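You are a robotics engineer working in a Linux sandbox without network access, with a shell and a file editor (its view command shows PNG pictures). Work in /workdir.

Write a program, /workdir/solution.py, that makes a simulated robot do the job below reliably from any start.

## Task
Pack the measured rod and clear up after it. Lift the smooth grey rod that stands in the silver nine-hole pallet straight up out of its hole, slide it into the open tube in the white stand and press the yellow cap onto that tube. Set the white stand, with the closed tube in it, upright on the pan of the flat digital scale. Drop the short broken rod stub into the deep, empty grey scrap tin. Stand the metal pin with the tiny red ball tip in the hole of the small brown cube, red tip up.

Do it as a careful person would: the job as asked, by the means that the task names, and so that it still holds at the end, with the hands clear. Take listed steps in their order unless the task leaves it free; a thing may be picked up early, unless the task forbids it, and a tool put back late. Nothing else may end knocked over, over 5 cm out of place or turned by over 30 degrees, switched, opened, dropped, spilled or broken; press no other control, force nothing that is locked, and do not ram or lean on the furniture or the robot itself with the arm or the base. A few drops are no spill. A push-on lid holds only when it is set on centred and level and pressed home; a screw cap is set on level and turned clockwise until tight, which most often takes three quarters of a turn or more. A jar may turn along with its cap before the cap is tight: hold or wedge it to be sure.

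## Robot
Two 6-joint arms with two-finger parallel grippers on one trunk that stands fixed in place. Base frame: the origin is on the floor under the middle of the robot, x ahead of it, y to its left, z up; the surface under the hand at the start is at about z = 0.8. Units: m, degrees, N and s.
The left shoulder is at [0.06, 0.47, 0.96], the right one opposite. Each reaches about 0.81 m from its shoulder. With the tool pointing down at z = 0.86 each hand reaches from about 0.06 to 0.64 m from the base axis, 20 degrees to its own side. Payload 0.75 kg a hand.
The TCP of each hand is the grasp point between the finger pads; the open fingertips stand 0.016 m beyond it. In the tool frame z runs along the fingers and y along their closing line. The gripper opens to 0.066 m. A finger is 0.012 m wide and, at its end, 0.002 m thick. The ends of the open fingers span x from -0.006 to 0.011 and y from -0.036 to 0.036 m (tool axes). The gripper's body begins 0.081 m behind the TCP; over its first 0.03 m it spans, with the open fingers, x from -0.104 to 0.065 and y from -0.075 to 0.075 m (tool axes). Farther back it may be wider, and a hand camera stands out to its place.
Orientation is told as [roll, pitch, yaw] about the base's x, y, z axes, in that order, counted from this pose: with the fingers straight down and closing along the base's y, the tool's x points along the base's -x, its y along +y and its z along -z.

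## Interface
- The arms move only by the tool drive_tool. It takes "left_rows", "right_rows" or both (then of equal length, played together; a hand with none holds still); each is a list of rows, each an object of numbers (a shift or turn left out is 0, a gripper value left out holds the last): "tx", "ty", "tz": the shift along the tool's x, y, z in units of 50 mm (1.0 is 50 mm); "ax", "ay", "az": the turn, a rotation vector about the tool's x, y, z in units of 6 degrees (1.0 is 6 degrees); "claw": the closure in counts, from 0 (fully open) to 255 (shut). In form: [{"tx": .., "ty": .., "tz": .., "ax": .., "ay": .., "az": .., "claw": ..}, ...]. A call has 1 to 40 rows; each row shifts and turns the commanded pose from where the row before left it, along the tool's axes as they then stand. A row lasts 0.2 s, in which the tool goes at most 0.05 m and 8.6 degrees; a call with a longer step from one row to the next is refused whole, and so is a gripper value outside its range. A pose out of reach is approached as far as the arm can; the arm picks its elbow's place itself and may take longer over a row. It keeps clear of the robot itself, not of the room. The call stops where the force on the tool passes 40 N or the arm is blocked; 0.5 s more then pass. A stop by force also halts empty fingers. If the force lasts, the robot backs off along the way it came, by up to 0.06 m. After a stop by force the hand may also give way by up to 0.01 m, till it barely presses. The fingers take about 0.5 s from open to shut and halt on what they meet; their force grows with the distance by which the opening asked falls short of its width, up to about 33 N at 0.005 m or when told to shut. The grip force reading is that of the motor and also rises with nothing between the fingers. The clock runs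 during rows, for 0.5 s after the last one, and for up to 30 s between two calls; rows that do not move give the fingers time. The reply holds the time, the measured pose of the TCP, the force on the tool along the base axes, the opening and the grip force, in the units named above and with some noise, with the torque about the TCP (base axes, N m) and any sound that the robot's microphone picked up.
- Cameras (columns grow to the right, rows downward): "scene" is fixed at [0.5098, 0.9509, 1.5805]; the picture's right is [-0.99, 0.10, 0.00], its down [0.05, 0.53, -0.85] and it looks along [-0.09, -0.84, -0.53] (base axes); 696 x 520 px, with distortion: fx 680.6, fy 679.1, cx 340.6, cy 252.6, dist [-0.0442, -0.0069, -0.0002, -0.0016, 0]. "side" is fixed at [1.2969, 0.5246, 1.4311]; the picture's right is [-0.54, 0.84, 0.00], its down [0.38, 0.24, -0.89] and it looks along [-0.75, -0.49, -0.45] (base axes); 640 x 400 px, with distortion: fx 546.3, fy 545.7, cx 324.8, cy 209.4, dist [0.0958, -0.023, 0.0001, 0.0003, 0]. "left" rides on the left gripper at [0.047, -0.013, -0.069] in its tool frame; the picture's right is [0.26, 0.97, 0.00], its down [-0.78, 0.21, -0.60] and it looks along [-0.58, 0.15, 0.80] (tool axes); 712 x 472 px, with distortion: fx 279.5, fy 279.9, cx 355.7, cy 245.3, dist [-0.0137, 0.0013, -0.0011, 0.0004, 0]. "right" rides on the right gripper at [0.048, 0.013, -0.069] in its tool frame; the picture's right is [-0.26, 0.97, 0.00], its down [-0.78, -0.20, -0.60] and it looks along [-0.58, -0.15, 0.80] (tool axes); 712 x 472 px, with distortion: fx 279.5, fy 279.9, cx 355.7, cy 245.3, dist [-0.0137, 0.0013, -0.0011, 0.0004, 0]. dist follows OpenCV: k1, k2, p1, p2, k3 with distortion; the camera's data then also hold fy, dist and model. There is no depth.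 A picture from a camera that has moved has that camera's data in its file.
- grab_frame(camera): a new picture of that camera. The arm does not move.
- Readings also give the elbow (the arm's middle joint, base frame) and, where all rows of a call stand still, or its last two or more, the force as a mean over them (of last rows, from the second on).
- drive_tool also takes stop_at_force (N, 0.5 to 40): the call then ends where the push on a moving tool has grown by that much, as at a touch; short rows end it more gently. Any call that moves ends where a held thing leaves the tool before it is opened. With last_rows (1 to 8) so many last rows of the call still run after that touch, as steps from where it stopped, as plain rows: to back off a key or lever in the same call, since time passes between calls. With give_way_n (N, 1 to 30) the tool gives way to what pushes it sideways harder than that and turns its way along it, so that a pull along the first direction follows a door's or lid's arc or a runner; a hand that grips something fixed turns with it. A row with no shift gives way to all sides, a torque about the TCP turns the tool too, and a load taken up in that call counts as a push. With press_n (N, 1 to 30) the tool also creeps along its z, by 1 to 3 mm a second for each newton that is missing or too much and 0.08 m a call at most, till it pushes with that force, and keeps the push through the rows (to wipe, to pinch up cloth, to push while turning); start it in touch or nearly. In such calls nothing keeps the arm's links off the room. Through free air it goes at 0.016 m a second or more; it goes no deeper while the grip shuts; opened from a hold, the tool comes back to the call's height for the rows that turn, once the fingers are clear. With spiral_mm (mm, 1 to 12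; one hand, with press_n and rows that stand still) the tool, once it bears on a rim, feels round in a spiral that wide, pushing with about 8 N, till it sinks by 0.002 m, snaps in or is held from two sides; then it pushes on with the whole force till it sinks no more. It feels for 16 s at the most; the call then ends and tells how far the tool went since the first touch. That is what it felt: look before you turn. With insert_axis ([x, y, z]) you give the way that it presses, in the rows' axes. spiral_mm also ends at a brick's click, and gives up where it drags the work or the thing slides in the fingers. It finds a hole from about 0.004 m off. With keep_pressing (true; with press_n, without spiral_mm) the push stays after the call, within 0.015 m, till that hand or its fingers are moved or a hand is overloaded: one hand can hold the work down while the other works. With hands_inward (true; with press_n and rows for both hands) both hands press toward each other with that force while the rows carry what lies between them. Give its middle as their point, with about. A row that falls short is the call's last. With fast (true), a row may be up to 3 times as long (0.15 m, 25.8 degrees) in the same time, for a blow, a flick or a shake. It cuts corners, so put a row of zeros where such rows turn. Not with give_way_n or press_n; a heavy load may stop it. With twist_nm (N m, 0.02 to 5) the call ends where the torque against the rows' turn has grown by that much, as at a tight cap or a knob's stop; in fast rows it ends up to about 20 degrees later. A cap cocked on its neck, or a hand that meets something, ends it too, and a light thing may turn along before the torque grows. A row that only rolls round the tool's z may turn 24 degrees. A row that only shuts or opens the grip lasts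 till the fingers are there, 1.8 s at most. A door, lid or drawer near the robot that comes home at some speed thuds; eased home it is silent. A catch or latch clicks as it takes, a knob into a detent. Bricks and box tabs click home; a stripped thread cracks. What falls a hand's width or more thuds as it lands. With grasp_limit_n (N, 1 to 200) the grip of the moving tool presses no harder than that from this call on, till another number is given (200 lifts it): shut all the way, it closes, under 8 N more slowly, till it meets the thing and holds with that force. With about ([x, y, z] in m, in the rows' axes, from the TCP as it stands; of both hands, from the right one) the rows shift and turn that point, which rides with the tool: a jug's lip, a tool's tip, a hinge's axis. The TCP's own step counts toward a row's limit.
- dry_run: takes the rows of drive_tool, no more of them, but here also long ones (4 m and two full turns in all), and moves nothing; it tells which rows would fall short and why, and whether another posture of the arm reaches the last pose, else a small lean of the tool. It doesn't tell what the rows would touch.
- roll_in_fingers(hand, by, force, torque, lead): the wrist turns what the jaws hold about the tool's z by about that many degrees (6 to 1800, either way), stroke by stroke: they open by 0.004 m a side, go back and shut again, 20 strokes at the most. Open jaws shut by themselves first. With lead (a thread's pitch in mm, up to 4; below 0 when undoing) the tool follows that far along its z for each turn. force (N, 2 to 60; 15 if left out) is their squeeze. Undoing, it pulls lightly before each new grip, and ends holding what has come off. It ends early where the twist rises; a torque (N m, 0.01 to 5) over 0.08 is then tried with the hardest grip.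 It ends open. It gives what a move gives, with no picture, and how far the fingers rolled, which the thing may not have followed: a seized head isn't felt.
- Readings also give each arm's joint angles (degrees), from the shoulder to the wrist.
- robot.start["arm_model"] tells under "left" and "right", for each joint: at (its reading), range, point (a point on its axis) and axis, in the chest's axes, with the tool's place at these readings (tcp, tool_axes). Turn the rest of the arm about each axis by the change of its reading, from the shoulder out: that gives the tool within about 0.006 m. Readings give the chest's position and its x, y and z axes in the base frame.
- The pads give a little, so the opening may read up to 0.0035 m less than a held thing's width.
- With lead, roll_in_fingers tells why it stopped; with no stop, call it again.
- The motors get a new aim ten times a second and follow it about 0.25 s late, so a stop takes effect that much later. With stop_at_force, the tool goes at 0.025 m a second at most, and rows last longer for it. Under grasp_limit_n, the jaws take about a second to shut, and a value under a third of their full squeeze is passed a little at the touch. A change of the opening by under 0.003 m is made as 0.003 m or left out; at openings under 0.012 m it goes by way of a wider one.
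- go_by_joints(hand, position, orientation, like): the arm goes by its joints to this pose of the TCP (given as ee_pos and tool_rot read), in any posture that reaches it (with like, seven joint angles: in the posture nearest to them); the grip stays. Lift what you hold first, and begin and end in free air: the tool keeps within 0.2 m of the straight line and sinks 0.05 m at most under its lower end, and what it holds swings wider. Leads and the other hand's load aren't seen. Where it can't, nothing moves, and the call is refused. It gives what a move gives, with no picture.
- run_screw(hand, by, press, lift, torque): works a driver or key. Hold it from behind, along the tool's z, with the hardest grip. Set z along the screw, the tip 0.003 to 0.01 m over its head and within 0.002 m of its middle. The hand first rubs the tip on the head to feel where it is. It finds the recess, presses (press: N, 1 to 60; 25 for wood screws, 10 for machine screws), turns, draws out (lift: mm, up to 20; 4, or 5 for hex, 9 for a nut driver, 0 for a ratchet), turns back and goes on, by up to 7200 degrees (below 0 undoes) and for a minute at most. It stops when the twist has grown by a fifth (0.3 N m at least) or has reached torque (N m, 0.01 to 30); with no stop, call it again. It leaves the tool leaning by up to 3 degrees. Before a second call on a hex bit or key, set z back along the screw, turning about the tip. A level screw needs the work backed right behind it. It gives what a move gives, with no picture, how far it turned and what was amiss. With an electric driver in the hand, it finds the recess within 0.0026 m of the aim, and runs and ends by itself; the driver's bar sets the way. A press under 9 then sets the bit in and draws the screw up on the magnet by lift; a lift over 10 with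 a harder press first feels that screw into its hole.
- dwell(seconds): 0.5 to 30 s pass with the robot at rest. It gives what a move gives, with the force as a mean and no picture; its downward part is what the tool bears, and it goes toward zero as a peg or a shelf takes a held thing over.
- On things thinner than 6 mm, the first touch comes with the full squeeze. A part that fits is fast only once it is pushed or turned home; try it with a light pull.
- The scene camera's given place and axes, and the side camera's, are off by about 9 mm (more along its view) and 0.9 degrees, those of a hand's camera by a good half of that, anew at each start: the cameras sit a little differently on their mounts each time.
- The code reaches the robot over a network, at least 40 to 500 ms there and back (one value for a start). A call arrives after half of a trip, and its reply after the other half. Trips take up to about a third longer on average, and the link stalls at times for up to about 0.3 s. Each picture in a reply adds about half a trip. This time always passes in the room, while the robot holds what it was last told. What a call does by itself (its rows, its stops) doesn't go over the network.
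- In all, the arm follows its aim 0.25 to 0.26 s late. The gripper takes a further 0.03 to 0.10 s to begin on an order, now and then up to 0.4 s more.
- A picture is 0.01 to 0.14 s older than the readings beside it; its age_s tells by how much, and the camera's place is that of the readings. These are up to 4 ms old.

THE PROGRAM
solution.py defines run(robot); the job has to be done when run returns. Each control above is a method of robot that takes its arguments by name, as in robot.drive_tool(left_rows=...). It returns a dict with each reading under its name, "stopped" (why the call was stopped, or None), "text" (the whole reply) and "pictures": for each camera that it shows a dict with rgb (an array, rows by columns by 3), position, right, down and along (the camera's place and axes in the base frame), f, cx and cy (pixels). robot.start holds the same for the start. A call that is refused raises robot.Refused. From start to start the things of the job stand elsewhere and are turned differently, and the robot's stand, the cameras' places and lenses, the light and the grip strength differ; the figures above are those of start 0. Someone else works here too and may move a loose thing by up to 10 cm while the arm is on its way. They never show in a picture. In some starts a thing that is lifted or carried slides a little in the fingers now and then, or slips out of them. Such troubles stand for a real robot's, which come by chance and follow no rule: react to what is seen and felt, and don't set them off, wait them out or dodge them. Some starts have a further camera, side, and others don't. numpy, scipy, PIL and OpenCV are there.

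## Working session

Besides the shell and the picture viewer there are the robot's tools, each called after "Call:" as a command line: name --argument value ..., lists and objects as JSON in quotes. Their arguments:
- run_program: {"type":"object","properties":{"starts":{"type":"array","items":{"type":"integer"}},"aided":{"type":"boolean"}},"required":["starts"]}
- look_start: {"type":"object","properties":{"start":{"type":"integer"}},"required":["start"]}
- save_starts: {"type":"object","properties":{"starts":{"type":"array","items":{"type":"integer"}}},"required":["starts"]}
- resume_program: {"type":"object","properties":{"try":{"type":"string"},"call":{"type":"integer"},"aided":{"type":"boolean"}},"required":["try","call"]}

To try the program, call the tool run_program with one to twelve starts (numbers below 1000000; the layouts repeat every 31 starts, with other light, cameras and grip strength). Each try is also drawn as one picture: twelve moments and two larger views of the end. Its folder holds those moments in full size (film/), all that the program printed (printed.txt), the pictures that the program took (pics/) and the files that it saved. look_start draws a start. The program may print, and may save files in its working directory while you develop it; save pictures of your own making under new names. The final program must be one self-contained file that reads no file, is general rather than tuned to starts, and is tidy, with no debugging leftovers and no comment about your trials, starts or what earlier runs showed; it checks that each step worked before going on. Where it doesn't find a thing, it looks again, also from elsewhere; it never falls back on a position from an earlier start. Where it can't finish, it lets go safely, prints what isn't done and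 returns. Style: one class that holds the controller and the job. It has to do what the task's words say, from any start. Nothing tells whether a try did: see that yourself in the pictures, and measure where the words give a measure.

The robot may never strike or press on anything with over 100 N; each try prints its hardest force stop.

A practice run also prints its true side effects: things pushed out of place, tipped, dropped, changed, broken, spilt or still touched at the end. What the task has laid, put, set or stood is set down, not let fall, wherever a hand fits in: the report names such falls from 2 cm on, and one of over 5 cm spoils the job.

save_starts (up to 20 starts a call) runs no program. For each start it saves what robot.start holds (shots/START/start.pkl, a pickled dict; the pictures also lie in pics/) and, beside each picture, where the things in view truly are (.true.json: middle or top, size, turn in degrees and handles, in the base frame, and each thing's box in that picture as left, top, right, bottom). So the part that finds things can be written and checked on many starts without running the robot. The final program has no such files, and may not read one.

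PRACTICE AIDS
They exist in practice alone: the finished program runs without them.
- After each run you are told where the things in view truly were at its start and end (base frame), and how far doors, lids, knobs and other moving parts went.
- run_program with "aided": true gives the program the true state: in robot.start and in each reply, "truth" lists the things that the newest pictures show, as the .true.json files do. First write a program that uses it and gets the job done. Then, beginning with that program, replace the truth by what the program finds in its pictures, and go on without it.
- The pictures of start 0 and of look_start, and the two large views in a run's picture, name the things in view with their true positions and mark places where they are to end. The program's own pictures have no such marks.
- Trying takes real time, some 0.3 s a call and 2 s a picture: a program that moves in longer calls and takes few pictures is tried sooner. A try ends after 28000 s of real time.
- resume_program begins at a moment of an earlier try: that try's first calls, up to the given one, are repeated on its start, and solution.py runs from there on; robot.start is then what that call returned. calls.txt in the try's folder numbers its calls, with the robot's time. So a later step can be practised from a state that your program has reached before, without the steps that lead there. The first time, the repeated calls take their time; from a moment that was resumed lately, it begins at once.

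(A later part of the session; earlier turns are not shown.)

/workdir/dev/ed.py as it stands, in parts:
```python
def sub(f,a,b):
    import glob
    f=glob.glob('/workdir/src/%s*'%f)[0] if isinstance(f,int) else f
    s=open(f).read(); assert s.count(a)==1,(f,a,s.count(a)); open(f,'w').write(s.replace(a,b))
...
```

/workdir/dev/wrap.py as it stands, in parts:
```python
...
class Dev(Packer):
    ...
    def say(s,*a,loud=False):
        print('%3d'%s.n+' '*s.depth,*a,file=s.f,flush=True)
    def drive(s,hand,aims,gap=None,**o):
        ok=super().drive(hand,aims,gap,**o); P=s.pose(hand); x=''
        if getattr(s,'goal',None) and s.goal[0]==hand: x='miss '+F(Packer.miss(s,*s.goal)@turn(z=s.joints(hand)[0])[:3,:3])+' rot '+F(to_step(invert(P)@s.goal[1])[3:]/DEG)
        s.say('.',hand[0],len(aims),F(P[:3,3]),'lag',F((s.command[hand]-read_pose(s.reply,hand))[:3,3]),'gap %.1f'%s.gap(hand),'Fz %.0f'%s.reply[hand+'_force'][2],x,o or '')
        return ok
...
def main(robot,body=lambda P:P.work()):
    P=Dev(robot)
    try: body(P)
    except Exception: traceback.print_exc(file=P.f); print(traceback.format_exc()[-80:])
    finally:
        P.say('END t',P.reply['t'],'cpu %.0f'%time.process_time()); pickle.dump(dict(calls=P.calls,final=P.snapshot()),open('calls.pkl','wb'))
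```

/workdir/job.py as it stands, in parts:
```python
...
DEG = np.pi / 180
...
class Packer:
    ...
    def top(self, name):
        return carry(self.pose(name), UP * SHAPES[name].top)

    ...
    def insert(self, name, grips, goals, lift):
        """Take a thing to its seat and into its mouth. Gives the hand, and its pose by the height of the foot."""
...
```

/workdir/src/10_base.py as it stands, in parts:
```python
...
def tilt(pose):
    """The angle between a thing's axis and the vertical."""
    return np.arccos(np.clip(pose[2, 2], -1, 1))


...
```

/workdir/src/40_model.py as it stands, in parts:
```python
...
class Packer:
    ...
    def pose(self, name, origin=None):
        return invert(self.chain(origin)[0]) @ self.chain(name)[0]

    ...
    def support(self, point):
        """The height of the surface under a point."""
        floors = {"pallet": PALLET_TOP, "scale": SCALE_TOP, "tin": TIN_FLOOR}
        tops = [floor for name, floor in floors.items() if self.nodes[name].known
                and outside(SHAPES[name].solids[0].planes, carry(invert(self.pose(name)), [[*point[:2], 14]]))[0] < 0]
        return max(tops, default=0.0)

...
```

```bash
cd /workdir && cat src/50_move.py
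```

```text
    # ------------------------------------------------------------ moving

    def joints(self, hand):
        return backward(self.links[hand], read_pose(self.reply, hand))

    def gap(self, hand):
        return 1000 * self.reply[hand + "_finger_gap"]

    def joints_for(self, hand, pose, least_bend=20 * DEG):
        """The readings at which a hand truly has a pose."""
        arm = self.nodes[hand + " arm"]
        as_read = invert(self.nodes[hand + " base"].pose @ arm.pose) @ pose @ invert(self.nodes[hand].pose)
        return backward(self.links[hand], as_read, least_bend) - arm.offsets

    def aim_at(self, hand, pose):
        """Note a new command, and how it winds up the joints."""
        change = backward(self.links[hand], pose) - backward(self.links[hand], self.command[hand])
        self.windup[hand] = np.clip(self.windup[hand] + change, -STICK, STICK)
        self.command[hand] = pose

    def drive(self, hand, aims, gap=None, **options):
        """Command a hand through poses, as the robot reads them; gap also sets the fingers."""
        poses = [self.command[hand]]
        for aim in aims:
            origin = poses[-1]
            step = to_step(invert(origin) @ aim)
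            count = 1 + int(max(length(step[:3]) / 48, length(step[3:]) / (8.3 * DEG)))
            poses += [origin @ from_step(step * (index + 1) / count) for index in range(count)]
        poses = poses[1:] + poses[-1:]
        for begin in range(0, len(poses), 40):
            rows = []
            for pose in poses[begin:begin + 40]:
                row = to_step(invert(self.command[hand]) @ pose) / np.repeat([50, 6 * DEG], 3)
                rows.append(dict(zip(("tx", "ty", "tz", "ax", "ay", "az"), row.tolist())))
                self.aim_at(hand, pose)
            if gap is not None:
                rows[len(rows) // 3]["claw"] = round(255 * (1 - min(gap, OPEN) / OPEN))
            began = self.reply["t"]
            self.reply = self.robot.drive_tool(**{hand + "_rows": rows}, **options)
            self.windup[hand] *= np.exp(-np.clip(self.reply["t"] - began - 0.2 * (len(rows) - 2), 0.5, 3) / CREEP)
            self.assume({hand: self.joints(hand)})
            if self.reply["stopped"]:
                self.command[hand], self.windup[hand] = read_pose(self.reply, hand), SAG.copy()
                break
        for name in self.riders(hand)[:1]:
            if self.gap(hand) < SHAPES[name].width - 5:
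                self.attach(name, None)
                self.nodes[name].known = False
                raise RuntimeError(f"the {name} slipped out of the fingers")
        return not self.reply["stopped"]

    def follow(self, hand, path, gap=None, afresh=False):
        """Drive through joint readings, leading each joint by what its friction holds back."""
        last, windup = self.joints(hand), self.windup[hand]
        lead = -SAG if afresh else backward(self.links[hand], self.command[hand]) - last - windup
        aims = []
        for joints in path:
            eagerness = np.minimum(np.abs(joints - last) / NOTICE, 1)
            windup = windup + (np.sign(joints - last) * STICK - windup) * eagerness
            aims.append(forward(self.links[hand], joints + lead + windup)[0])
            last = joints
        return self.drive(hand, aims, gap)

    def line(self, start, end, stride):
        """Poses along the straight way between two others."""
        step = to_step(invert(start) @ end)
        count = int(np.ceil(max(length(step[:3]) / stride, length(step[3:]) / (5 * DEG)) - 1e-6))
        return [start @ from_step(step * (index + 1) / count) for index in range(count)]

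    def glide(self, hand, goal, gap=None, stride=12):
        return self.follow(hand, [self.joints_for(hand, pose) for pose in self.line(self.pose(hand), goal, stride)], gap)

    def miss(self, hand, goal, point):
        """The way from a point of the hand to where the pose goal would put it."""
        return carry(goal, point) - carry(self.pose(hand), point)

    def steer(self, hand, goal, point=PAD, within=1.2):
        """Correct the hand until the readings show it at a pose nearby."""
        for _ in range(8):
            step = to_step(invert(self.pose(hand)) @ goal)
            if length(self.miss(hand, goal, point) * [1, 1, 0.5]) < within and length(step[3:]) < 1.2 * DEG:
                return True
            if not self.glide(hand, self.pose(hand) @ from_step(step * (1 if length(step[:3]) > 4 else 0.8))):
                break
        return False

    def nudge(self, hand, move):
        """Shift the command without turning it, in short rows, which the arm follows most evenly."""
        shares = np.linspace(0, 1, 2 + int(length(move) / 2))[1:]
        return self.drive(hand, [shift(*share * move) @ self.command[hand] for share in shares])

    def slide(self, hand, goal, way, stride, point=PAD, give=20.0, within=0.5):
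        """Move a point of the hand along a line to its goal, a stride at a time.

        Ends there, or where the command has gone on by give while the hand stays. Gives the distance left.
        """
        left = least = self.miss(hand, goal, point) @ way
        owed, begun = 0.0, False
        while left > within and owed < give:
            ahead = np.clip(0.8 * left, 0.8, stride)
            if begun:
                moved = self.nudge(hand, ahead * way + 0.55 * (self.miss(hand, goal, point) - left * way))
            else:
                moved = begun = self.glide(hand, shift(*min(ahead, 4) * way) @ self.pose(hand))
            left = self.miss(hand, goal, point) @ way
            least, owed = (left, 0.0) if left < least - 0.5 * max(ahead, owed) else (least, owed + ahead)
            if not moved or "snap" in self.reply.get("heard", ""):
                break
        return left

    def rise(self, hand, height):
        return self.slide(hand, shift(z=height + 2) @ self.pose(hand), UP, 7, give=30, within=2) < 4

    def relax(self, hand):
        """Take the push off whatever the hand bears on."""
        self.drive(hand, [forward(self.links[hand], self.joints(hand) - SAG)[0]])
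        self.windup[hand] = np.zeros(6)

    def relief(self, hand):
        """A map, in cm, of the heights that a hand and its load have to keep."""
        heights = np.full((120, 200), 45.0 if self.riders(hand) else CRUISE)
        points = self.skin(self.others(hand))
        np.maximum.at(heights, tuple((points[:, :2] // 10 + [20, 100]).astype(int).T), points[:, 2] + 25)
        heights = cv2.dilate(heights, cv2.getStructuringElement(cv2.MORPH_ELLIPSE, (9, 9)))
        return lambda places: heights[tuple((places[:, :2] // 10 + [20, 100]).astype(int).T)]

    def travel(self, hand, goal, gap=None):
        """Go to a pose by way of a level at which the hand and its load pass over everything."""
        palm = [(x, y, -81) for x in np.linspace(-104, 65, 5) for y in np.linspace(-75, 75, 5)]
        bulk = np.vstack([body.points for body in fingers(OPEN) + PALM] + [palm, self.skin(self.riders(hand), hand)])
        start, arm, relief = self.pose(hand), self.nodes[hand + " arm"], self.relief(hand)
        here, there = self.joints_for(hand, start), self.joints_for(hand, goal)
        count = 2 + int(max(np.abs(there - here).max() / (6 * DEG), length((goal - start)[:3, 3]) / 35))
        poses = [self.pose(hand + " base") @ arm.pose @ forward(self.links[hand], joints + arm.offsets)[0]
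                 for joints in np.linspace(here, there, count)]
        level = max(pose[2, 3] + (relief(points := carry(pose, bulk)) - points[:, 2]).max() for pose in poses)
        poses = [shift(z=max(0, level - pose[2, 3])) @ pose for pose in poses]
        bend = min(42 * DEG, here[2] - 12 * DEG, there[2] - 12 * DEG)
        path = self.line(start, poses[0], 25) + poses + poses[-1:] + self.line(poses[-1], goal, 22)
        return self.follow(hand, paced([here] + [self.joints_for(hand, pose, bend) for pose in path]), gap, afresh=True)

    def park(self, hand):
        side = np.sign(self.links[hand][0, 1])
        rest = shift(290, 430 * side, 270) @ pointing(0, 0)
        for _ in range(3):
            if length((rest - self.pose(hand))[:3, 3]) > 40:
                self.travel(hand, rest)

    def go(self, hand, goal, gap=None):
        """Travel to a pose, with the other hand out of the way."""
        self.park(HANDS[1 - HANDS.index(hand)])
        require(any(self.travel(hand, goal, gap) for _ in range(6)), f"the {hand} arm was stopped on its way")

    # ------------------------------------------------------------ choosing poses

    def skin(self, names, origin=None):
        """Points on the surfaces of things."""
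        return np.vstack([np.zeros((0, 3))] + [carry(self.pose(name, origin), SHAPES[name].skin) for name in names])

    def crowding(self, pose, gap, obstacles):
        """A cost that grows as a hand comes near the bench, the walls or points of other things."""
        near = carry(invert(pose), obstacles)
        near = near[(np.abs(near[:, :2]) < [130, 100]).all(1) & (near[:, 2] < 40)]
        cost = 0.0
        for bodies, margin in ((fingers(gap), 3), (PALM, 6)):
            corners = carry(pose, np.vstack([body.points for body in bodies]))
            room = min([outside(body.planes, near).min(initial=99) for body in bodies]
                       + [2 * corners[:, 2].min(), 590 - np.abs(corners[:, 1]).max(), corners[:, 0].min() - 175])
            cost += 4 * np.exp((margin - room) / (1.5 * margin)) if room > margin else np.inf
        return cost

    def viewpoints(self, hand, point, distance):
        """Poses, with their costs, from which a hand's camera sees a point clear of the fingers."""
        mount = self.pose(hand + " camera", hand)
        back = shift(*-carry(mount, distance * SIGHT_LINE))
        obstacles, load, relief = self.skin(self.others(hand)), self.skin(self.riders(hand), hand), self.relief(hand)
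        views = []
        for heading in np.arange(-180, 180, 30) * DEG:
            for lean in np.array([-25, -10, 5, 20, 40]) * DEG:
                pose = shift(*point) @ pointing(heading, lean) @ back
                cost = strain(self.joints_for(hand, pose)) + 2 * lean ** 2
                if cost < 5 and (relief(points := carry(pose, load)) < points[:, 2]).all():
                    views.append((cost + self.crowding(shift(z=-25) @ pose, OPEN + 30, obstacles), pose))
        return [view for view in views if view[0] < 5]

    # ------------------------------------------------------------ searching

    def look_at(self, point, distance, earlier=(), watched=(), hands=HANDS):
        """A list with a picture of a point from another side than the earlier ones; empty if none can be taken."""
        hands = [hand for hand in HANDS if self.riders(hand)] or hands
        views = []
        for hand in hands:
            for cost, pose in self.viewpoints(hand, point, distance):
                eye = (pose @ self.nodes[hand + " camera"].pose)[:3, 3]
                cost += sum(4 * np.exp(-length(eye - old.eye) / 70) for old in earlier)
                views.append((cost + length((pose - self.pose(hand))[:3, 3]) / 400, hand, pose))
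        if not views:
            return []
        _, hand, pose = min(views, key=first)
        self.go(hand, pose, None if self.riders(hand) else OPEN)
        return [self.look(hand, *watched)]

    def confirm(self, name):
        """Whether a thing is seen, from up to three sides, about where the model has it."""
        pictures = []
        for distance in (210, 240, 290):
            pictures += self.look_at(self.middle(name), distance, pictures, [name])
            if pictures and name in pictures[-1].seen:
                return True
        return False

    def search(self, name):
        """Look for a thing around the place where it last was, and then all over the bench."""
        require(self.searches[name] < 2, f"the {name} was not found")
        last = np.clip(self.pose(name)[:2, 3], *WORK_AREA)
        pictures = []
        for places in (last + [(0, 0), (-60, 50), (50, 60), (30, -70)], SURVEY, [], []):
            self.nodes[name].known = False
            for place in places:
                pictures += self.look_at([*place, 0], 320 - 60 * self.searches[name], pictures)
            if self.find(pictures, name):
                close = []
                for distance in (190, 220, 250):
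                    close += self.look_at(self.middle(name), distance, close, [name])
                    if sum(picture.fits[name].match - 0.5 for picture in close if name in picture.fits) > 0.52:
                        return
                pictures += close
        self.nodes[name].known = False
        self.searches[name] += 1
        raise RuntimeError(f"the {name} was not found")

    def need(self, *names):
        """Search for those of the things, and of the ones that carry them, whose places aren't known."""
        for name in names:
            for each in self.lineage(name):
                if not self.nodes[each].known:
                    self.search(each)

    def relocate(self, name):
        """Look for a thing that a picture failed to show: where it should be, with its carrier, and on its own."""
        carrier = self.lineage(name)[0]
        if self.confirm(name):
            return
        if carrier != name and not self.confirm(carrier):
            self.search(carrier)
            if self.confirm(name):
                return
        self.search(name)

    def shows(self, picture, name):
        """Whether a picture bears out a thing's place; a weak match needs its carrier not to be missing."""
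        carrier = self.lineage(name)[0]
        return name in picture.seen and (picture.fits[name].match > 0.75 or carrier in picture.seen or carrier not in picture.fits)

    def approach(self, hand, name, pose, gap=None):
        """Go to a pose (a function of the model) near a thing, and make sure that the thing is still there."""
        self.go(hand, pose(), gap)
        if not self.shows(self.look(hand, name, *self.riders(hand)[:1]), name):
            before = self.top(name)
            self.relocate(name)
            require(length(self.top(name) - before) < 15, f"the {name} has been moved")
            self.go(hand, pose(), gap)

    def novelty(self, hand, pose, name):
        """How much a picture of a thing from a pose would tell about the arm."""
        arm = self.nodes[hand + " arm"]
        present, arm.joints = arm.joints, self.joints_for(hand, pose)
        steps = self.relative(hand + " camera", name)[1] / spread(0.4, 0.6, 0.2, 0.1)[:, None]
        arm.joints = present
        return np.linalg.slogdet(np.eye(6) + steps @ self.covariance @ steps.T)[1]

    def calibrate(self, hand, names, distances):
        """Look at things from the postures that tell most about the arm's and the camera's errors."""
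        pictures = []
        for distance in distances:
            views = [(self.novelty(hand, pose, name) - 0.5 * cost, pose) for name in names if self.nodes[name].known
                     for cost, pose in self.viewpoints(hand, self.top(name), distance)]
            if views:
                self.go(hand, max(views, key=first)[1], OPEN)
                pictures.append(self.look(hand))
        return pictures

    def survey(self):
        """Find the pallet, calibrate the right arm on it, find the other things and calibrate the left arm."""
        pictures = []
        for place in SURVEY:
            new = self.look_at([*place, 0], 340, hands=["right"])
            pictures += new
            if new and "pallet" not in self.known() and self.find(new, "pallet"):
                pictures += self.calibrate("right", ["pallet"], (260, 260, 240))
        self.need("pallet")
        for name in SHAPES:
            if name not in self.known():
                self.find(pictures, name)
        self.calibrate("right", ["pallet", "stand", "cube"], (190, 190, 170))
        self.need("scale")
        self.look_at(self.top("scale"), 330, hands=["left"])
        self.calibrate("left", ["scale", "tin"], (280, 240, 200))
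```

```bash
cd /workdir && cat src/60_job.py src/90_run.py
```

```text
    # ------------------------------------------------------------ handling

    def round_grips(self, name, height, liked):
        """Grips (poses of the hand in a round thing's axes) with their costs; liked is the best lean in degrees.

        A thing that lies is taken with the very tips of the fingers.
        """
        if abs(self.pose(name)[2, 2]) > 0.5:
            return [(((lean - liked) / 15) ** 2, shift(z=height) @ pointing(heading * DEG, lean * DEG) @ shift(*-PAD))
                    for heading in range(0, 360, 15) for lean in range(5, 55, 5)]
        up = self.pose(name)[2, :3]
        under = shift(z=height) @ turn(z=np.arctan2(-up[1], -up[0])) @ shift(x=SHAPES[name].width / 2 - 1)
        return [(((lean - liked) / 15) ** 2 + 4 * side, under @ pointing(0, lean * DEG) @ turn(z=side * np.pi) @ shift(*-toe))
                for lean in range(35, 95, 5) for side, toe in enumerate(TOES)]

    def round_goals(self, target, height):
        """The poses of a hand in which it holds a round thing upright, with its foot at a height over a target."""
        return lambda grip: [(0, shift(*self.top(target)[:2], height) @ turn(z=yaw * DEG) @ grip) for yaw in range(0, 360, 15)]

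    def best_goal(self, hand, name, goals):
        """The cost and the pose of the best among goals for a hand that carries a thing."""
        obstacles = self.skin(self.others(name))
        tipped = turn(y=ENTRIES[name].tip * DEG if name in ENTRIES else 0)
        ranked = [(cost + clumsiness(self.joints_for(hand, goal)) + 0.3 * strain(self.joints_for(hand, goal @ tipped)), goal)
                  for cost, goal in goals]
        best = np.inf, None
        for cost, goal in sorted(ranked, key=first):
            if cost >= best[0]:
                break
            best = min(best, (cost + self.crowding(goal, OPENINGS[name], obstacles), goal), key=first)
        return best

    def plan(self, name, grips, goals):
        """Choose the hand and the grip that best take a thing to one of the poses that goals gives for a grip."""
        start, obstacles = self.pose(name), self.skin(self.others(name))
        picks = [(cost + clumsiness(self.joints_for(hand, start @ grip)), hand, grip) for hand in HANDS for cost, grip in grips]
        best = np.inf, None, None
        for cost, hand, grip in sorted(picks, key=first):
            if cost >= best[0]:
                break
            cost += self.crowding(shift(z=6 * (tilt(start) > 1)) @ start @ grip, OPENINGS[name], obstacles)
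            if cost < best[0]:
                best = min(best, (cost + self.best_goal(hand, name, goals(grip))[0], hand, grip), key=first)
        require(best[1], f"no hand can take the {name} to its place")
        return best[1:]

    def pick(self, name, grips, goals, lift):
        """Take a thing and lift it straight up, unless it is in a hand already. Gives the hand that holds it."""
        if self.nodes[name].parent in HANDS:
            return self.nodes[name].parent
        self.put_down()
        hand, grip = self.plan(name, grips, goals)

        def above(height):
            return shift(z=height) @ self.pose(name) @ grip

        clear = max(30, self.skin([name])[:, 2].max() + 30 - above(0)[2, 3])
        self.approach(hand, name, lambda: above(clear), OPENINGS[name])
        self.steer(hand, above(clear - 10), within=2)
        self.slide(hand, above(9), -UP, 8, within=3)
        self.look(hand, name)
        if tilt(self.pose(name)) > 1:
            self.slide(hand, above(3), -UP, 3, within=1)
            reached = self.slide(hand, above(-4), -UP, 1.5, give=3) < 7
            self.relax(hand)
        else:
            reached = self.slide(hand, above(0), -UP, 3, give=10, within=1) < 3
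        require(reached, f"the fingers did not get down to the {name}")
        self.drive(hand, [], 0)
        if not -4 < self.gap(hand) - SHAPES[name].width < 2:
            self.drive(hand, [], OPENINGS[name])
            raise RuntimeError(f"the fingers missed the {name}")
        self.centre_in_hand(hand, name)
        self.look(hand)
        require(self.rise(hand, lift), f"the {name} did not come up")
        return hand

    def centre_in_hand(self, hand, name):
        """The shut fingers have drawn a thing's axis into the plane between them."""
        self.attach(name, hand)
        self.loosen(name, np.array([0.5, 3, 0.5, 3 * DEG, 0.7 * DEG, 3 * DEG]), self.pose(hand))
        view = self.nodes[name].pose
        points = np.array([[0, 0, 0], UP * SHAPES[name].top] + [[50, 0, 0]] * (SHAPES[name].period > 0))
        slopes = np.c_[np.tile(view[1, :3], (len(points), 1)), np.cross(points, view[1, :3])] / 0.3
        self.correct(hand, name, Record(view=view, weight=slopes.T @ slopes, pull=slopes.T @ carry(view, points)[:, 1] / -0.3))

    def foot(self, name):
        """Where a held thing's foot is in the hand."""
        return self.nodes[name].pose[:3, 3]

    def aiming(self, hand, name, target, goals):
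        """Choose how a hand holds a thing over a target.

        Gives a function for the hand's pose by the height of the thing's foot, its offset and a turn about it.
        """
        goal = self.best_goal(hand, name, goals(self.pose(hand, name)))[1]
        require(goal is not None, f"the {target} is out of reach")
        seat = shift(*-self.top(target)) @ goal @ self.pose(name, hand)

        def aim(height, offset=np.zeros(3), tip=np.zeros(3)):
            foot = (self.top(target) + seat[:3, 3]) * [1, 1, 0] + height * UP + offset
            return shift(*foot) @ turn(*tip) @ frame(seat[:3, :3]) @ self.pose(hand, name)

        return aim

    def enter(self, hand, name, aim):
        """Lead the held thing past the rim of its seat and right it; gives whether it went in."""
        entry, target = ENTRIES[name], SEATS[name][0]
        rim = SHAPES[target].top
        way = unit(aim(rim)[:3, :3] @ (self.foot(name) - self.nodes[hand + " camera"].pose[:3, 3]) * [1, 1, 0])

        def at(past, over, tip=entry.tip):
            return aim(rim + over, past * way, np.cross(UP, way) * tip * DEG)

        def height():
            return self.pose(name)[2, 3] - rim

        self.steer(hand, at(*entry.route[0]), self.foot(name), 1.5)
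        self.slide(hand, at(*entry.route[1]), direction(at(*entry.route[0]), at(*entry.route[1])), 3, self.foot(name), within=1.5)
        self.look(hand, target, name)
        for before, after in zip(entry.route[1:], entry.route[2:]):
            self.slide(hand, at(*after), direction(at(*before), at(*after)), 1.5, self.foot(name), give=5, within=0.7)
        past, over = entry.route[-1]
        if entry.tip:
            past += 1
            self.glide(hand, at(past, max(over, height() - 0.5) - SHAPES[name].width / 2 * abs(entry.tip) * DEG, 0), stride=1)
        self.slide(hand, at(past, -entry.depth, 0), -UP, 2, self.foot(name), give=6, within=1)
        self.look(hand, target, name)
        if target in SEATS:
            self.seat(target)
        if height() < -0.6 * entry.depth:
            return True
        self.rise(hand, entry.route[0][1] - height())
        self.look(hand, target, name)
        return False

    def insert(self, name, grips, goals, lift):
        """Take a thing to its seat and into its mouth. Gives the hand, and its pose by the height of the foot."""
        target = SEATS[name][0]
        hand = self.pick(name, grips, goals, lift)
        aim = self.aiming(hand, name, target, goals)
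        self.approach(hand, target, lambda: aim(SHAPES[target].top + ENTRIES[name].route[0][1] + 14))
        require(any(self.enter(hand, name, aim) for _ in range(3)), f"the {name} did not get past the rim of the {target}")
        return hand, aim

    def release(self, hand, name, retreat):
        """Let go of a thing, and draw the hand away."""
        self.relax(hand)
        self.attach(name, None)
        self.loosen(name, spread(1.5, 3, 2, 1))
        self.drive(hand, [], OPENINGS[name])
        self.glide(hand, shift(z=retreat) @ self.pose(hand) @ shift(z=-retreat / 2))

    def check(self, hand, name):
        """Look at a thing that a hand has just let go of."""
        if not self.shows(self.look(hand, name), name):
            self.relocate(name)

    def free_places(self, name):
        """Upright poses for a thing on the bare bench, between the things that stand there, with their costs."""
        obstacles = KDTree(self.skin(self.others(name))[:, :2])
        corners = [self.pose(other)[:2, 3] for other in self.others(name) if self.nodes[other].parent is None]
        places = []
        for ends in itertools.combinations(corners, 2):
            for place, yaw in itertools.product(np.linspace(*ends, 13), range(0, 360, 30)):
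                pose = shift(*place) @ turn(z=yaw * DEG)
                room = obstacles.query(carry(pose, SHAPES[name].skin[::3])[:, :2])[0].min()
                if room > 10 and self.support(place) == 0:
                    places.append((60 / room + length(self.pose(name)[:2, 3] - place) / 100, pose))
        return places

    def put_down(self):
        """Stand whatever a hand holds on the bench."""
        for hand in HANDS:
            for name in self.riders(hand)[:1]:
                grip = self.pose(hand, name)
                goal = self.best_goal(hand, name, [(cost, pose @ grip) for cost, pose in self.free_places(name)])[1]
                require(goal is not None, f"there is no room to put the {name} down")
                self.go(hand, shift(z=30) @ goal)
                self.steer(hand, shift(z=18) @ goal, within=3)
                self.slide(hand, shift(z=6) @ goal, -UP, 5, within=2)
                self.slide(hand, shift(z=-15) @ goal, -UP, 2, give=5)
                self.release(hand, name, 50)
                self.check(hand, name)

    # ------------------------------------------------------------ the steps

    def pack_rod(self):
        self.need("rod", "stand", "tube")
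        hand, aim = self.insert("rod", self.round_grips("rod", 84, 30), self.round_goals("tube", 28), 26)
        toe = carry(self.pose(hand), TOES)[:, 2].min()
        low = max(TUBE_FLOOR, self.pose("rod")[2, 3] - toe + TUBE_TOP + 3)
        self.slide(hand, aim(low), -UP, 10, self.foot("rod"), give=14, within=2)
        require(self.pose("rod")[2, 3] < STAND_TOP + 15, "the rod stuck in the tube")
        self.release(hand, "rod", 30)
        self.seat("rod")
        self.check(hand, "rod")

    def cap_tube(self):
        self.need("cap", "rod")
        grips, goals = self.round_grips("cap", 18, 22), self.round_goals("tube", TUBE_TOP)
        if self.nodes["cap"].parent == "tube" and self.pose("cap")[2, 3] < TUBE_TOP - 2.5:
            hand = self.pick("cap", grips, goals, 0)
        else:
            hand = self.insert("cap", grips, goals, 5)[0]
        push = self.top("tube") - 19 * UP - self.pose("cap")[:3, 3]
        self.slide(hand, shift(*push) @ self.pose(hand), -UP, 3, self.foot("cap"), give=45)
        self.release(hand, "cap", 30)
        self.seat("cap")
        self.check(hand, "cap")

    def scale_in_view(self):
        """Whether the scene camera sees the scale where the model has it."""
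        fit = self.observe(self.photograph("scene"), "scale")
        return bool(fit) and fit.match >= MATCH

    def weigh_stand(self):
        def goals(grip):
            pan = self.pose("scale") @ PAN
            return [((x * x + y * y) / 20 ** 2 + 2 * np.sin(2 * yaw * DEG) ** 2, pan @ shift(x, y) @ turn(z=yaw * DEG) @ grip)
                    for x in (-20, -10, 0) for y in (-20, -10, 0, 10, 20) for yaw in range(0, 360, 15)]

        self.put_down()
        self.need("cap", "scale")
        self.relocate("scale")
        watched = self.scale_in_view()
        grips = [(((lean - 35) / 20) ** 2 + ((back - 12) / 10) ** 2,
                  turn(z=end) @ shift(-back, 0, 26) @ pointing(0, lean * DEG) @ shift(*-PAD))
                 for end in (0, np.pi) for lean in (35, 45, 50, 55) for back in (15, 22, 30)]
        hand = self.pick("stand", grips, goals, 8)
        aim = self.aiming(hand, "stand", "scale", goals)
        self.go(hand, aim(SCALE_TOP + 30))
        # The stand hides most of the scale from the hand's own camera.
        require("scale" in self.look(hand, "stand").seen or not watched or self.scale_in_view(), "the scale has been moved")
        self.steer(hand, aim(SCALE_TOP + 16), self.foot("stand"), 3)
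        self.slide(hand, aim(SCALE_TOP + 4), -UP, 5, self.foot("stand"), within=2)
        self.slide(hand, aim(SCALE_TOP - 10), -UP, 3, self.foot("stand"), give=8)
        require(abs(self.pose("stand")[2, 3] - SCALE_TOP) < 8, "the stand did not come to rest on the pan")
        self.release(hand, "stand", 65)
        self.seat("tube")
        self.check(hand, "stand")

    def scrap_stub(self):
        def goals(_):
            return [((height - 55) / 5, self.pose("tin") @ shift(z=height) @ pointing(heading * DEG, lean * DEG) @ shift(-2))
                    for height in (55, 65, 75) for heading in range(0, 360, 30) for lean in (0, 15, 30)]

        self.need("stub", "tin")
        hand = self.pick("stub", self.round_grips("stub", 18, 15), goals, 5)
        aim = self.aiming(hand, "stub", "tin", goals)
        low = (self.best_goal(hand, "stub", goals(None))[1] @ self.pose("stub", hand))[2, 3]
        self.approach(hand, "tin", lambda: aim(TIN_TOP + 30))
        self.steer(hand, aim(TIN_TOP + 10), self.foot("stub"), 3)
        require(self.slide(hand, aim(low), -UP, 12, within=3) < 12, "the stub did not get down into the tin")
        self.attach("stub", None)
        self.nodes["stub"].known = False
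        self.drive(hand, [], 22)
        self.glide(hand, shift(z=50) @ self.pose(hand))
        pictures = []
        for distance in (170, 200, 230):
            pictures += self.look_at(self.top("tin"), distance, pictures, ["tin"])
            if len(pictures) > 1 and self.find(pictures, "stub") and self.done("stub"):
                return
        self.search("stub")

    def stand_pin(self):
        self.need("pin", "cube")
        hand = self.insert("pin", self.round_grips("pin", 47, 45), self.round_goals("cube", CUBE_FLOOR + 2), 8)[0]
        down = shift(z=CUBE_FLOOR + 1 - self.pose("pin")[2, 3])
        self.slide(hand, down @ self.pose(hand), -UP, 5, self.foot("pin"), give=10, within=1.5)
        require(self.pose("pin")[2, 3] < CUBE_TOP - 15, "the pin stuck in the cube")
        self.release(hand, "pin", 45)
        self.seat("pin")
        self.check(hand, "pin")

    def done(self, name):
        """Whether a thing has been seen in its final place."""
        if name not in self.known():
            return False
        node = self.nodes[name]
        if name == "stub":
            return self.support(self.top(name)) == TIN_FLOOR
        if name == "stand":
            place = invert(PAN) @ self.pose(name, "scale")
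            return length(place[:2, 3]) < 36 and abs(place[2, 3]) < 4 and tilt(place) < 4 * DEG
        return node.parent == SEATS[name][0] and node.pose[2, 3] < SEATS[name][1] + 2

    def attempt(self, step, finished):
        """Carry out a step until it is finished. After three setbacks, what is in hand is taken anew."""
        for count in range(ATTEMPTS):
            if finished():
                break
            try:
                if count % 3 == 0:
                    self.put_down()
                step()
            except (RuntimeError, self.robot.Refused) as setback:
                print("Setback:", setback)
        return finished()

    def work(self):
        self.attempt(self.survey, lambda: "pallet" in self.known())
        for name, step in (("rod", self.pack_rod), ("cap", self.cap_tube), ("stand", self.weigh_stand)):
            if not self.attempt(step, lambda: self.done(name)):
                break
        self.attempt(self.scrap_stub, lambda: self.done("stub"))
        self.attempt(self.stand_pin, lambda: self.done("pin"))
        self.attempt(self.put_down, lambda: not any(self.riders(hand) for hand in HANDS))
        for hand in HANDS:
            self.park(hand)
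        print("Not done:", [name for name in OPENINGS if not self.done(name)])


def run(robot):
    Packer(robot).work()
```

```bash
cd /workdir; cat dev/wrap.py dev/fake.py dev/fk dev/lg dev/ed.py dev/show.py dev/tr.py dev/troubles.py
```

```text
"dev wrapper: logs calls and saves snapshots"
import sys,time,pickle,os,traceback,shutil
sys.path[:0]=['/workdir','/workdir/dev']
from ov import *
np.set_printoptions(precision=1,suppress=True,linewidth=220)
F=lambda v:'['+' '.join('%.1f'%x for x in v)+']'
U6=np.array([1,1,1,DEG,DEG,DEG])
class Dev(Packer):
    def __init__(s,robot):
        s.f=open('log.txt','w'); s.n=0; s.np=0; s.depth=0; s.calls=[]; os.makedirs('s',exist_ok=True); shutil.copy('/workdir/job.py','job_used.py')
        class Proxy:
            start=robot.start; Refused=robot.Refused
            def __getattr__(p,k):
                def f(**a):
                    r=getattr(robot,k)(**a); s.n+=1
                    if k=='grab_frame': s.shot=r
                    else:
                        s.calls.append((s.n,k,a,r))
                        if r.get('stopped'): s.say('STOPPED',r['stopped'],loud=True)
                        for key in r:
                            if not key.startswith(('left','right','chest','stop')) and key not in('t','stopped','text','pictures','truth'): s.say('NOTE',key,r[key],loud=True)
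                    return r
                return f
        super().__init__(Proxy())
        pickle.dump({k:v for k,v in robot.start.items()},open('start.pkl','wb'))
    def say(s,*a,loud=False):
        print('%3d'%s.n+' '*s.depth,*a,file=s.f,flush=True)
    def drive(s,hand,aims,gap=None,**o):
        ok=super().drive(hand,aims,gap,**o); P=s.pose(hand); x=''
        if getattr(s,'goal',None) and s.goal[0]==hand: x='miss '+F(Packer.miss(s,*s.goal)@turn(z=s.joints(hand)[0])[:3,:3])+' rot '+F(to_step(invert(P)@s.goal[1])[3:]/DEG)
        s.say('.',hand[0],len(aims),F(P[:3,3]),'lag',F((s.command[hand]-read_pose(s.reply,hand))[:3,3]),'gap %.1f'%s.gap(hand),'Fz %.0f'%s.reply[hand+'_force'][2],x,o or '')
        return ok
    def photograph(s,hand):
        p=super().photograph(hand); s.np+=1; p.no=s.np; s.pic=p; shot=s.shot['pictures'][hand]
        s.rec=dict(shot={**shot,'rgb':cv2.imencode('.png',shot['rgb'])[1]},hand=hand,reply=s.reply,before=s.snapshot(),truth=s.shot.get('truth'),call=s.n,command=dict(s.command))
        s.dump(); return p
    def dump(s):
        s.rec['after']=s.snapshot(); s.rec['matches']={n:f.match for n,f in getattr(s.pic,'fits',{}).items()}
        pickle.dump(s.rec,open('s/%03d.pkl'%s.np,'wb'))
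    def look(s,hand,*a,**k):
        p=super().look(hand,*a,**k); s.dump()
        s.say('PIC',p.no,hand[0],' '.join('%s %.2f%s'%(n,f.match,'!%.0f'%f.surprise if f.surprise>12 else '') for n,f in p.fits.items()),' '.join('| %s in hand %s ax %s'%(n,F(s.nodes[n].pose[:3,3]),F([np.arctan2(-s.nodes[n].pose[0,2],-s.nodes[n].pose[2,2])/DEG,s.nodes[n].pose[1,2]/DEG])) for n in s.riders(hand)[:1]))
        return p
    def state(s):
        s.say('STATE',' '.join('%s%s'%(n,F(centre(s,n))) for n in s.known()))
def traced(name):
    def f(s,*a,**k):
        s.say('>',name,*[x for x in a if isinstance(x,(str,int,float))]); s.depth+=1; old=getattr(s,'goal',None); t=time.process_time()
        if name in('steer','slide'): i=2 if name=='steer' else 4; s.goal=(a[0],a[1],a[i] if len(a)>i else k.get('point',PAD))
        try: r=getattr(Packer,name)(s,*a,**k)
        except RuntimeError as e:
            if s.depth==1: s.say('SETBACK',e)
            raise
        finally: s.depth-=1; s.goal=old
        if isinstance(r,(bool,np.bool_,float,str)) or r is None and name not in('calibrate','park'): s.say('<',name,'%.1f'%r if isinstance(r,float) else r,'cpu %.1f'%(time.process_time()-t) if time.process_time()-t>1.5 else '')
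        if name in('pick','enter') or name=='release' and a[1]=='stand': s.say('JOINTS',name,a[name!='pick'],np.round(s.joints(r if name=='pick' else a[0])/DEG).astype(int))
        if s.depth==0: s.state()
        return r
    return f
QUIET='seat middle shows aiming insert free_places check approach lineage others top unsettle track overlaps relief done need attempt put_down expect aim_at foot rise marks_in_sight best_goal round_grips round_goals attach centre_in_hand drive follow line glide nudge miss joints gap joints_for add_node chain relative pose known riders put loosen assume correct snapshot restore blockers observe photograph look bench_map support guesses options skin crowding viewpoints novelty travel park work go look_at'.split()
for name,v in list(vars(Packer).items()):
    if callable(v) and name[0]!='_' and name not in QUIET and name not in vars(Dev) and not isinstance(v,staticmethod): setattr(Dev,name,traced(name))
def main(robot,body=lambda P:P.work()):
    P=Dev(robot)
    try: body(P)
    except Exception: traceback.print_exc(file=P.f); print(traceback.format_exc()[-80:])
    finally:
        P.say('END t',P.reply['t'],'cpu %.0f'%time.process_time()); pickle.dump(dict(calls=P.calls,final=P.snapshot()),open('calls.pkl','wb'))
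"smoke test with an ideal arm; the model comes from saved truth and every look succeeds: fake.py start"
import sys,os,pickle,json,glob; sys.path[:0]=['/workdir','/workdir/dev']
os.makedirs('/tmp/fake',exist_ok=True); os.chdir('/tmp/fake')
import wrap; from wrap import *
def truth(n):
    T=[]
    for f in glob.glob('/workdir/shots/%d/**/*.true.json'%n,recursive=True):
        j=json.load(open(f)); T+=j if isinstance(j,list) else j['things']
    return T
def fill(P,n):
    c=true_centres(truth(n)); s=spread(.2,.2,.1,.1); t=c.get('tube',c.get('stand'))
    for k,o in dict(pallet=(-73,-168),scale=(20,150),stand=(0,0),cube=(-180,-50),cap=(-130,20),tin=(-150,250),stub=(-120,90)).items(): P.put(k,None,shift(*(c[k][:2] if k in c else t[:2]+o)),s)
    P.put('tube','stand',np.eye(4),s); P.put('rod','pallet',shift(42,42,44),s); P.put('pin',None,shift(t[0]-95,t[1]-131-44,69)@turn(x=-np.pi/2),s)
class R:
    Refused=KeyError
    def __init__(s,n):
        s.start=pickle.load(open('/workdir/shots/%d/start.pkl'%n,'rb')); s.p={h:read_pose(s.start,h) for h in HANDS}; s.r={k:v for k,v in s.start.items() if k not in('pictures','arm_model')}
        s.L={h:read_links(s.start,h) for h in HANDS}; s.q={h:backward(s.L[h],s.p[h])+SAG for h in HANDS}
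    def drive_tool(s,**k):
        for h in HANDS:
            for r in k.get(h+'_rows',[]):
                s.p[h]=s.p[h]@from_step(np.array([r.get(a,0) for a in('tx','ty','tz','ax','ay','az')])*np.repeat([50,6*DEG],3))
                c=backward(s.L[h],s.p[h])+SAG; s.q[h]=np.clip(s.q[h],c-STICK,c+STICK)
                if 'claw' in r: s.r[h+'_finger_gap']=.066*(1-r['claw']/255)
            p=forward(s.L[h],s.q[h])[0]
            s.r={**s.r,h+'_ee_pos':(p[:3,3]+BENCH_TOP)/1e3,h+'_tool_rot':Rotation.from_matrix((p@turn(y=np.pi))[:3,:3]).as_euler('xyz',degrees=True)}
        return s.r
if __name__=='__main__':
    n=int(sys.argv[1]); Dev.survey=lambda s:fill(s,n)
    Dev.look=lambda s,hand,*a,**k:Record(hand=hand,pose=s.pose(hand),seen=set(s.known()),missed=set(),fits={k:Record(match=1,shown=1,surprise=0) for k in s.known()})
    def gap(s,hand):
        g=1000*s.reply[hand+'_finger_gap']
        for m in OPENINGS:
            if m in s.known() and outside(SHAPES[m].solids[0].planes,carry(s.pose(hand,m),[PAD,[2,0,13]])).min()<1: g=max(g,SHAPES[m].width-1)
        return g
    Dev.gap=gap
    Dev.find=lambda s,p,name:s.put('stub',None,s.pose('tin')@shift(z=4),spread(.2,.2,.1,.1)) or True
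    def look(s,hand,*a,L=Dev.look):
        if s.nodes['cap'].parent=='tube': s.nodes['cap'].pose=shift(z=87)
        if s.nodes['stand'].parent=='scale': s.nodes['stand'].pose[2,3]=18
        return L(s,hand)
    Dev.look=look
    import solution; solution.run(R(n))
#!/bin/bash
cd /workdir/dev; export OMP_NUM_THREADS=1
for n in "$@"; do python3 fake.py $n | tail -3; echo -n "$n: "; grep "JOINTS\|END" /tmp/fake/log.txt | grep -v "relax" | uniq -f2 | tr -s ' ' | awk '{printf "%s ", substr($0, index($0,$3))} END{print ""}' | sed "s/[(',)]//g" | cut -c1-700; done
#!/bin/bash
# lg 10_22 from to [grep -v pattern]
d=$(printf "/workdir/runs/%03d_start%s" ${1%_*} ${1#*_})
awk -v a=$2 -v b=$3 '$1>=a && $1<=b' $d/log.txt | grep -v "STATE\|< rise\|< steer\|None${4:+\\|$4}" | sed 's/^ *//; s/  */ /g' | cut -c1-${W:-200}
def sub(f,a,b):
    import glob
    f=glob.glob('/workdir/src/%s*'%f)[0] if isinstance(f,int) else f
    s=open(f).read(); assert s.count(a)==1,(f,a,s.count(a)); open(f,'w').write(s.replace(a,b))
def method(name,text,after=None):
    "replace (or add after another) a def in src"
    import glob,re
    for f in sorted(glob.glob('/workdir/src/*.py')):
        s=open(f).read(); m=re.search(r'^( *)def %s\(.*?\n(?=\n+(?:\1|)[^ \n]|\n*\Z)'%(after or name),s,re.S|re.M)
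        if m:
            text=text.strip('\n')+'\n' if text else ''
            gap='\n' if m.group(1) else '\n\n'
            new=s[:m.end()]+gap+text+s[m.end():] if after else s[:m.start()]+text+s[m.end()+(0 if text else len(gap)):]
            open(f,'w').write(new); return
    raise KeyError(after or name)
"show.py run 'pic list' cols scale [crop x0,y0,x1,y1] [raw]"
from ov import *
import pickle,glob
from sheet import sheet,lab
def rundir(r):
    a,b=r.split('_'); return '/workdir/runs/%03d_start%s'%(int(a),b)
def load(run,i,when='after'):
    run=rundir(run); d=pickle.load(open(run+'/s/%03d.pkl'%i,'rb')); d['shot']['rgb']=cv2.imdecode(d['shot']['rgb'],-1)
    r=Record(start=pickle.load(open(run+'/start.pkl','rb')),grab_frame=lambda camera:{'pictures':{camera:d['shot']}})
    P=Packer(r); P.reply=d['reply']; P.restore(d[when]); P.command=d['command']; pic=P.photograph(d['hand']); pic.matches=d['matches']; pic.rgb=d['shot']['rgb']; pic.d=d
    return P,pic
if __name__=='__main__':
    import os; os.system('rm -f /workdir/dev/m0.png')
    ims=[]; z=float(sys.argv[3]); crop=eval(sys.argv[4]) if len(sys.argv)>4 else None
    for spec in sys.argv[1].split():
        run,idx=spec.split(':'); idx=eval(idx)
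        for i in ([idx] if isinstance(idx,int) else idx):
            P,pic=load(run,i); im=overlay(P,pic,pic.rgb,z,[] if len(sys.argv)>5 else None)
            if crop: im=im[int(crop[1]*z):int(crop[3]*z),int(crop[0]*z):int(crop[2]*z)]
            ims.append(lab(im,'%s:%d'%(run,i)))
    sheet(ims,int(sys.argv[2]),'/workdir/dev/m0.png')
"truth over time: tr.py run from to names"
from show import *
d=rundir(sys.argv[1]); a,b=int(sys.argv[2]),int(sys.argv[3]); last=None
for n,k,x,r in pickle.load(open(d+'/calls.pkl','rb'))['calls']:
    if a<=n<=b:
        t={x['name']:x for x in r.get('truth') or []}
        s=' | '.join('%s %s t%s'%(m,np.round(1000*np.array(t[NAMES[m]]['centre'])-BENCH_TOP).astype(int),t[NAMES[m]].get('tilt')) for m in sys.argv[4:] if NAMES[m] in t)
        if s!=last: print(n,s,'F',np.round(r['right_force']).astype(int),'gap %.1f'%(1000*r['right_finger_gap']))
        last=s
"slips, force stops, and things that moved while no hand was near"
from show import *
for pat in sys.argv[1:]:
  for d in sorted(glob.glob('/workdir/runs/%s_*'%pat)):
    try: C=pickle.load(open(d+'/calls.pkl','rb'))['calls']
    except Exception: continue
    last={a['name']:np.array(a['centre'])*1000 for a in pickle.load(open(d+'/start.pkl','rb')).get('truth') or [] if 'centre' in a}; out=[]; near={}
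    for n,k,x,r in C:
        h='right' if 'right_rows' in x else 'left'
        if r.get('stopped'): out.append('%d t%.0f %s z%.0f'%(n,r['t'],'LEFT-TOOL' if 'left the tool' in r['stopped'] else 'force %s %s'%(h[0],np.array(r[h+'_joint angles'])[[1,3,5]].astype(int)),1000*r[h+'_ee_pos'][2]-800))
        for m,c in last.items(): near[m]=min([near.get(m,1e9)]+[length(1000*np.array(r[g+'_ee_pos'])-c) for g in HANDS])
        for a in r.get('truth') or []:
            if 'centre' not in a: continue
            m=a['name']; c=np.array(a['centre'])*1000
            if m in last and length(c-last[m])>12 and near[m]>60 and 'tube' not in m.split()[-1] and (near[m]>110 or m not in('tube cap','carbide rod blank')): out.append('%d t%.0f %s moved %s near %.0f'%(n,r['t'],m,(c-last[m]).astype(int),near[m]))
            last[m]=c; near[m]=min(length(1000*np.array(r[g+'_ee_pos'])-c) for g in HANDS)
    if out: print(d.split('/')[-1],'; '.join(out[:7]))
```

```bash
cd /workdir && cat > solution.py <<'E'
import sys; sys.path.insert(0,'/workdir/dev')
from wrap import *
def run(robot): main(robot)
E
cd dev && cat ov.py | head -60 && python3 - <<'E'
from ed import *
f='/workdir/dev/fake.py'
sub(f,"Record(hand=hand,pose=s.pose(hand),seen","Record(eye=s.pose(hand+' camera')[:3,3],seen")
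sub(f,"        if s.nodes['stand'].parent=='scale': s.nodes['stand'].pose[2,3]=18\n","        if s.nodes['stand'].parent is None and s.support(s.top('stand'))==18: s.nodes['stand'].pose[2,3]=18\n")
sub(f,"    import solution;","    Dev.scale_in_view=lambda s:True\n    def drive(s,hand,aims,gap=None,D=Dev.drive,**o):\n        if s.nodes['stand'].parent==hand and aims:\n            t=max(tilt(a@s.nodes['stand'].pose) for a in aims)/DEG\n            if t>3: s.say('JOINTS tilt %.1f'%t)\n        return D(s,hand,aims,gap,**o)\n    Dev.drive=drive\n    import solution;")
E
./fk 7 27; grep SETBACK /tmp/fake/log.txt
```

```text
import sys; sys.path[:0]=['/workdir','/workdir/dev']
import job; from job import *
def overlay(P,pic,rgb,z=1,names=None):
    im=cv2.resize(rgb,None,fx=z,fy=z,interpolation=cv2.INTER_CUBIC if z>1 else cv2.INTER_AREA) if z!=1 else rgb.copy()
    for n in (P.known() if names is None else names):
        v=P.pose(n,pic.camera); m=outline(SHAPES[n],v,4/pic.focal[0]); X=carry(v,m[:,:3])
        if not len(X): continue
        k=in_sight(pic,X,P.blockers(pic,n,invert(P.pose(pic.camera)))); q=getattr(pic,'matches',{}).get(n)
        col=(0,128,255) if q is None else (0,255,0) if q>=MATCH else (255,0,0)
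        for u in (project(pic,X[k])+.5)*z-.5: cv2.circle(im,tuple(np.round(u).astype(int)),0 if z<2 else 1,col,-1)
    return im
NAMES=dict(pallet='aluminium rod pallet',stand='tube stand',tube='packing tube',cube='master pin stand',cap='tube cap',scale='flat digital scale',rod='carbide rod blank',stub='broken rod stub',tin='carbide scrap tin',pin='ruby tipped master pin')
MID=dict(pallet=33,stand=20,tube=50,cube=20,cap=14,scale=9,rod=50,stub=15,tin=38,pin=44)
def true_centres(tr):
    t={a['name']:a for a in tr or []}
    return {n:1000*np.array(t[k]['centre'])-BENCH_TOP-[5*(n=='pallet'),0,0] for n,k in NAMES.items() if k in t}
def centre(P,n): return carry(P.pose(n),[0,0,MID[n]])
Setback: no hand can take the stub to its place
Setback: no hand can take the stub to its place
Not done: ['stand', 'stub']
7: pick rod [ 34 23 86 -33 41 54] enter rod [ 33 39 56 11 46 -17] pick cap [ 55 45 72 -40 57 91] enter cap [36 45 56 -5 45 8] pick stand [ 46 48 71 -62 39 89] tilt 8.7 tilt 6.4 release stand [ 41 36 86 63 41 -94] pick pin [ 37 48 51 -20 96 -52] enter pin [ 65 39 91 -68 78 128] t 0.0 cpu 11 
Setback: no hand can take the stand to its place
Setback: no hand can take the stand to its place
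Not done: ['stand']
27: pick rod [ 6 -2 115 -4 42 8] enter rod [ 24 10 98 -13 51 30] pick cap [ 34 13 123 -12 39 58] enter cap [21 21 91 -4 59 23] pick stand [ 27 18 121 -58 18 80] tilt 4.3 release stand [ 50 18 107 -35 71 126] pick stub [ 51 18 113 -9 40 42] pick pin [ 25 18 111 -37 75 133] enter pin [ 50 16 121 -39 80 -34] t 0.0 cpu 8 
110  SETBACK the stand did not come to rest on the pan
130  SETBACK no hand can take the stand to its place
131  SETBACK no hand can take the stand to its place
132  SETBACK no hand can take the stand to its place
133  SETBACK no hand can take the stand to its place
134  SETBACK no hand can take the stand to its place
135  SETBACK no hand can take the stand to its place
136  SETBACK no hand can take the stand to its place
```

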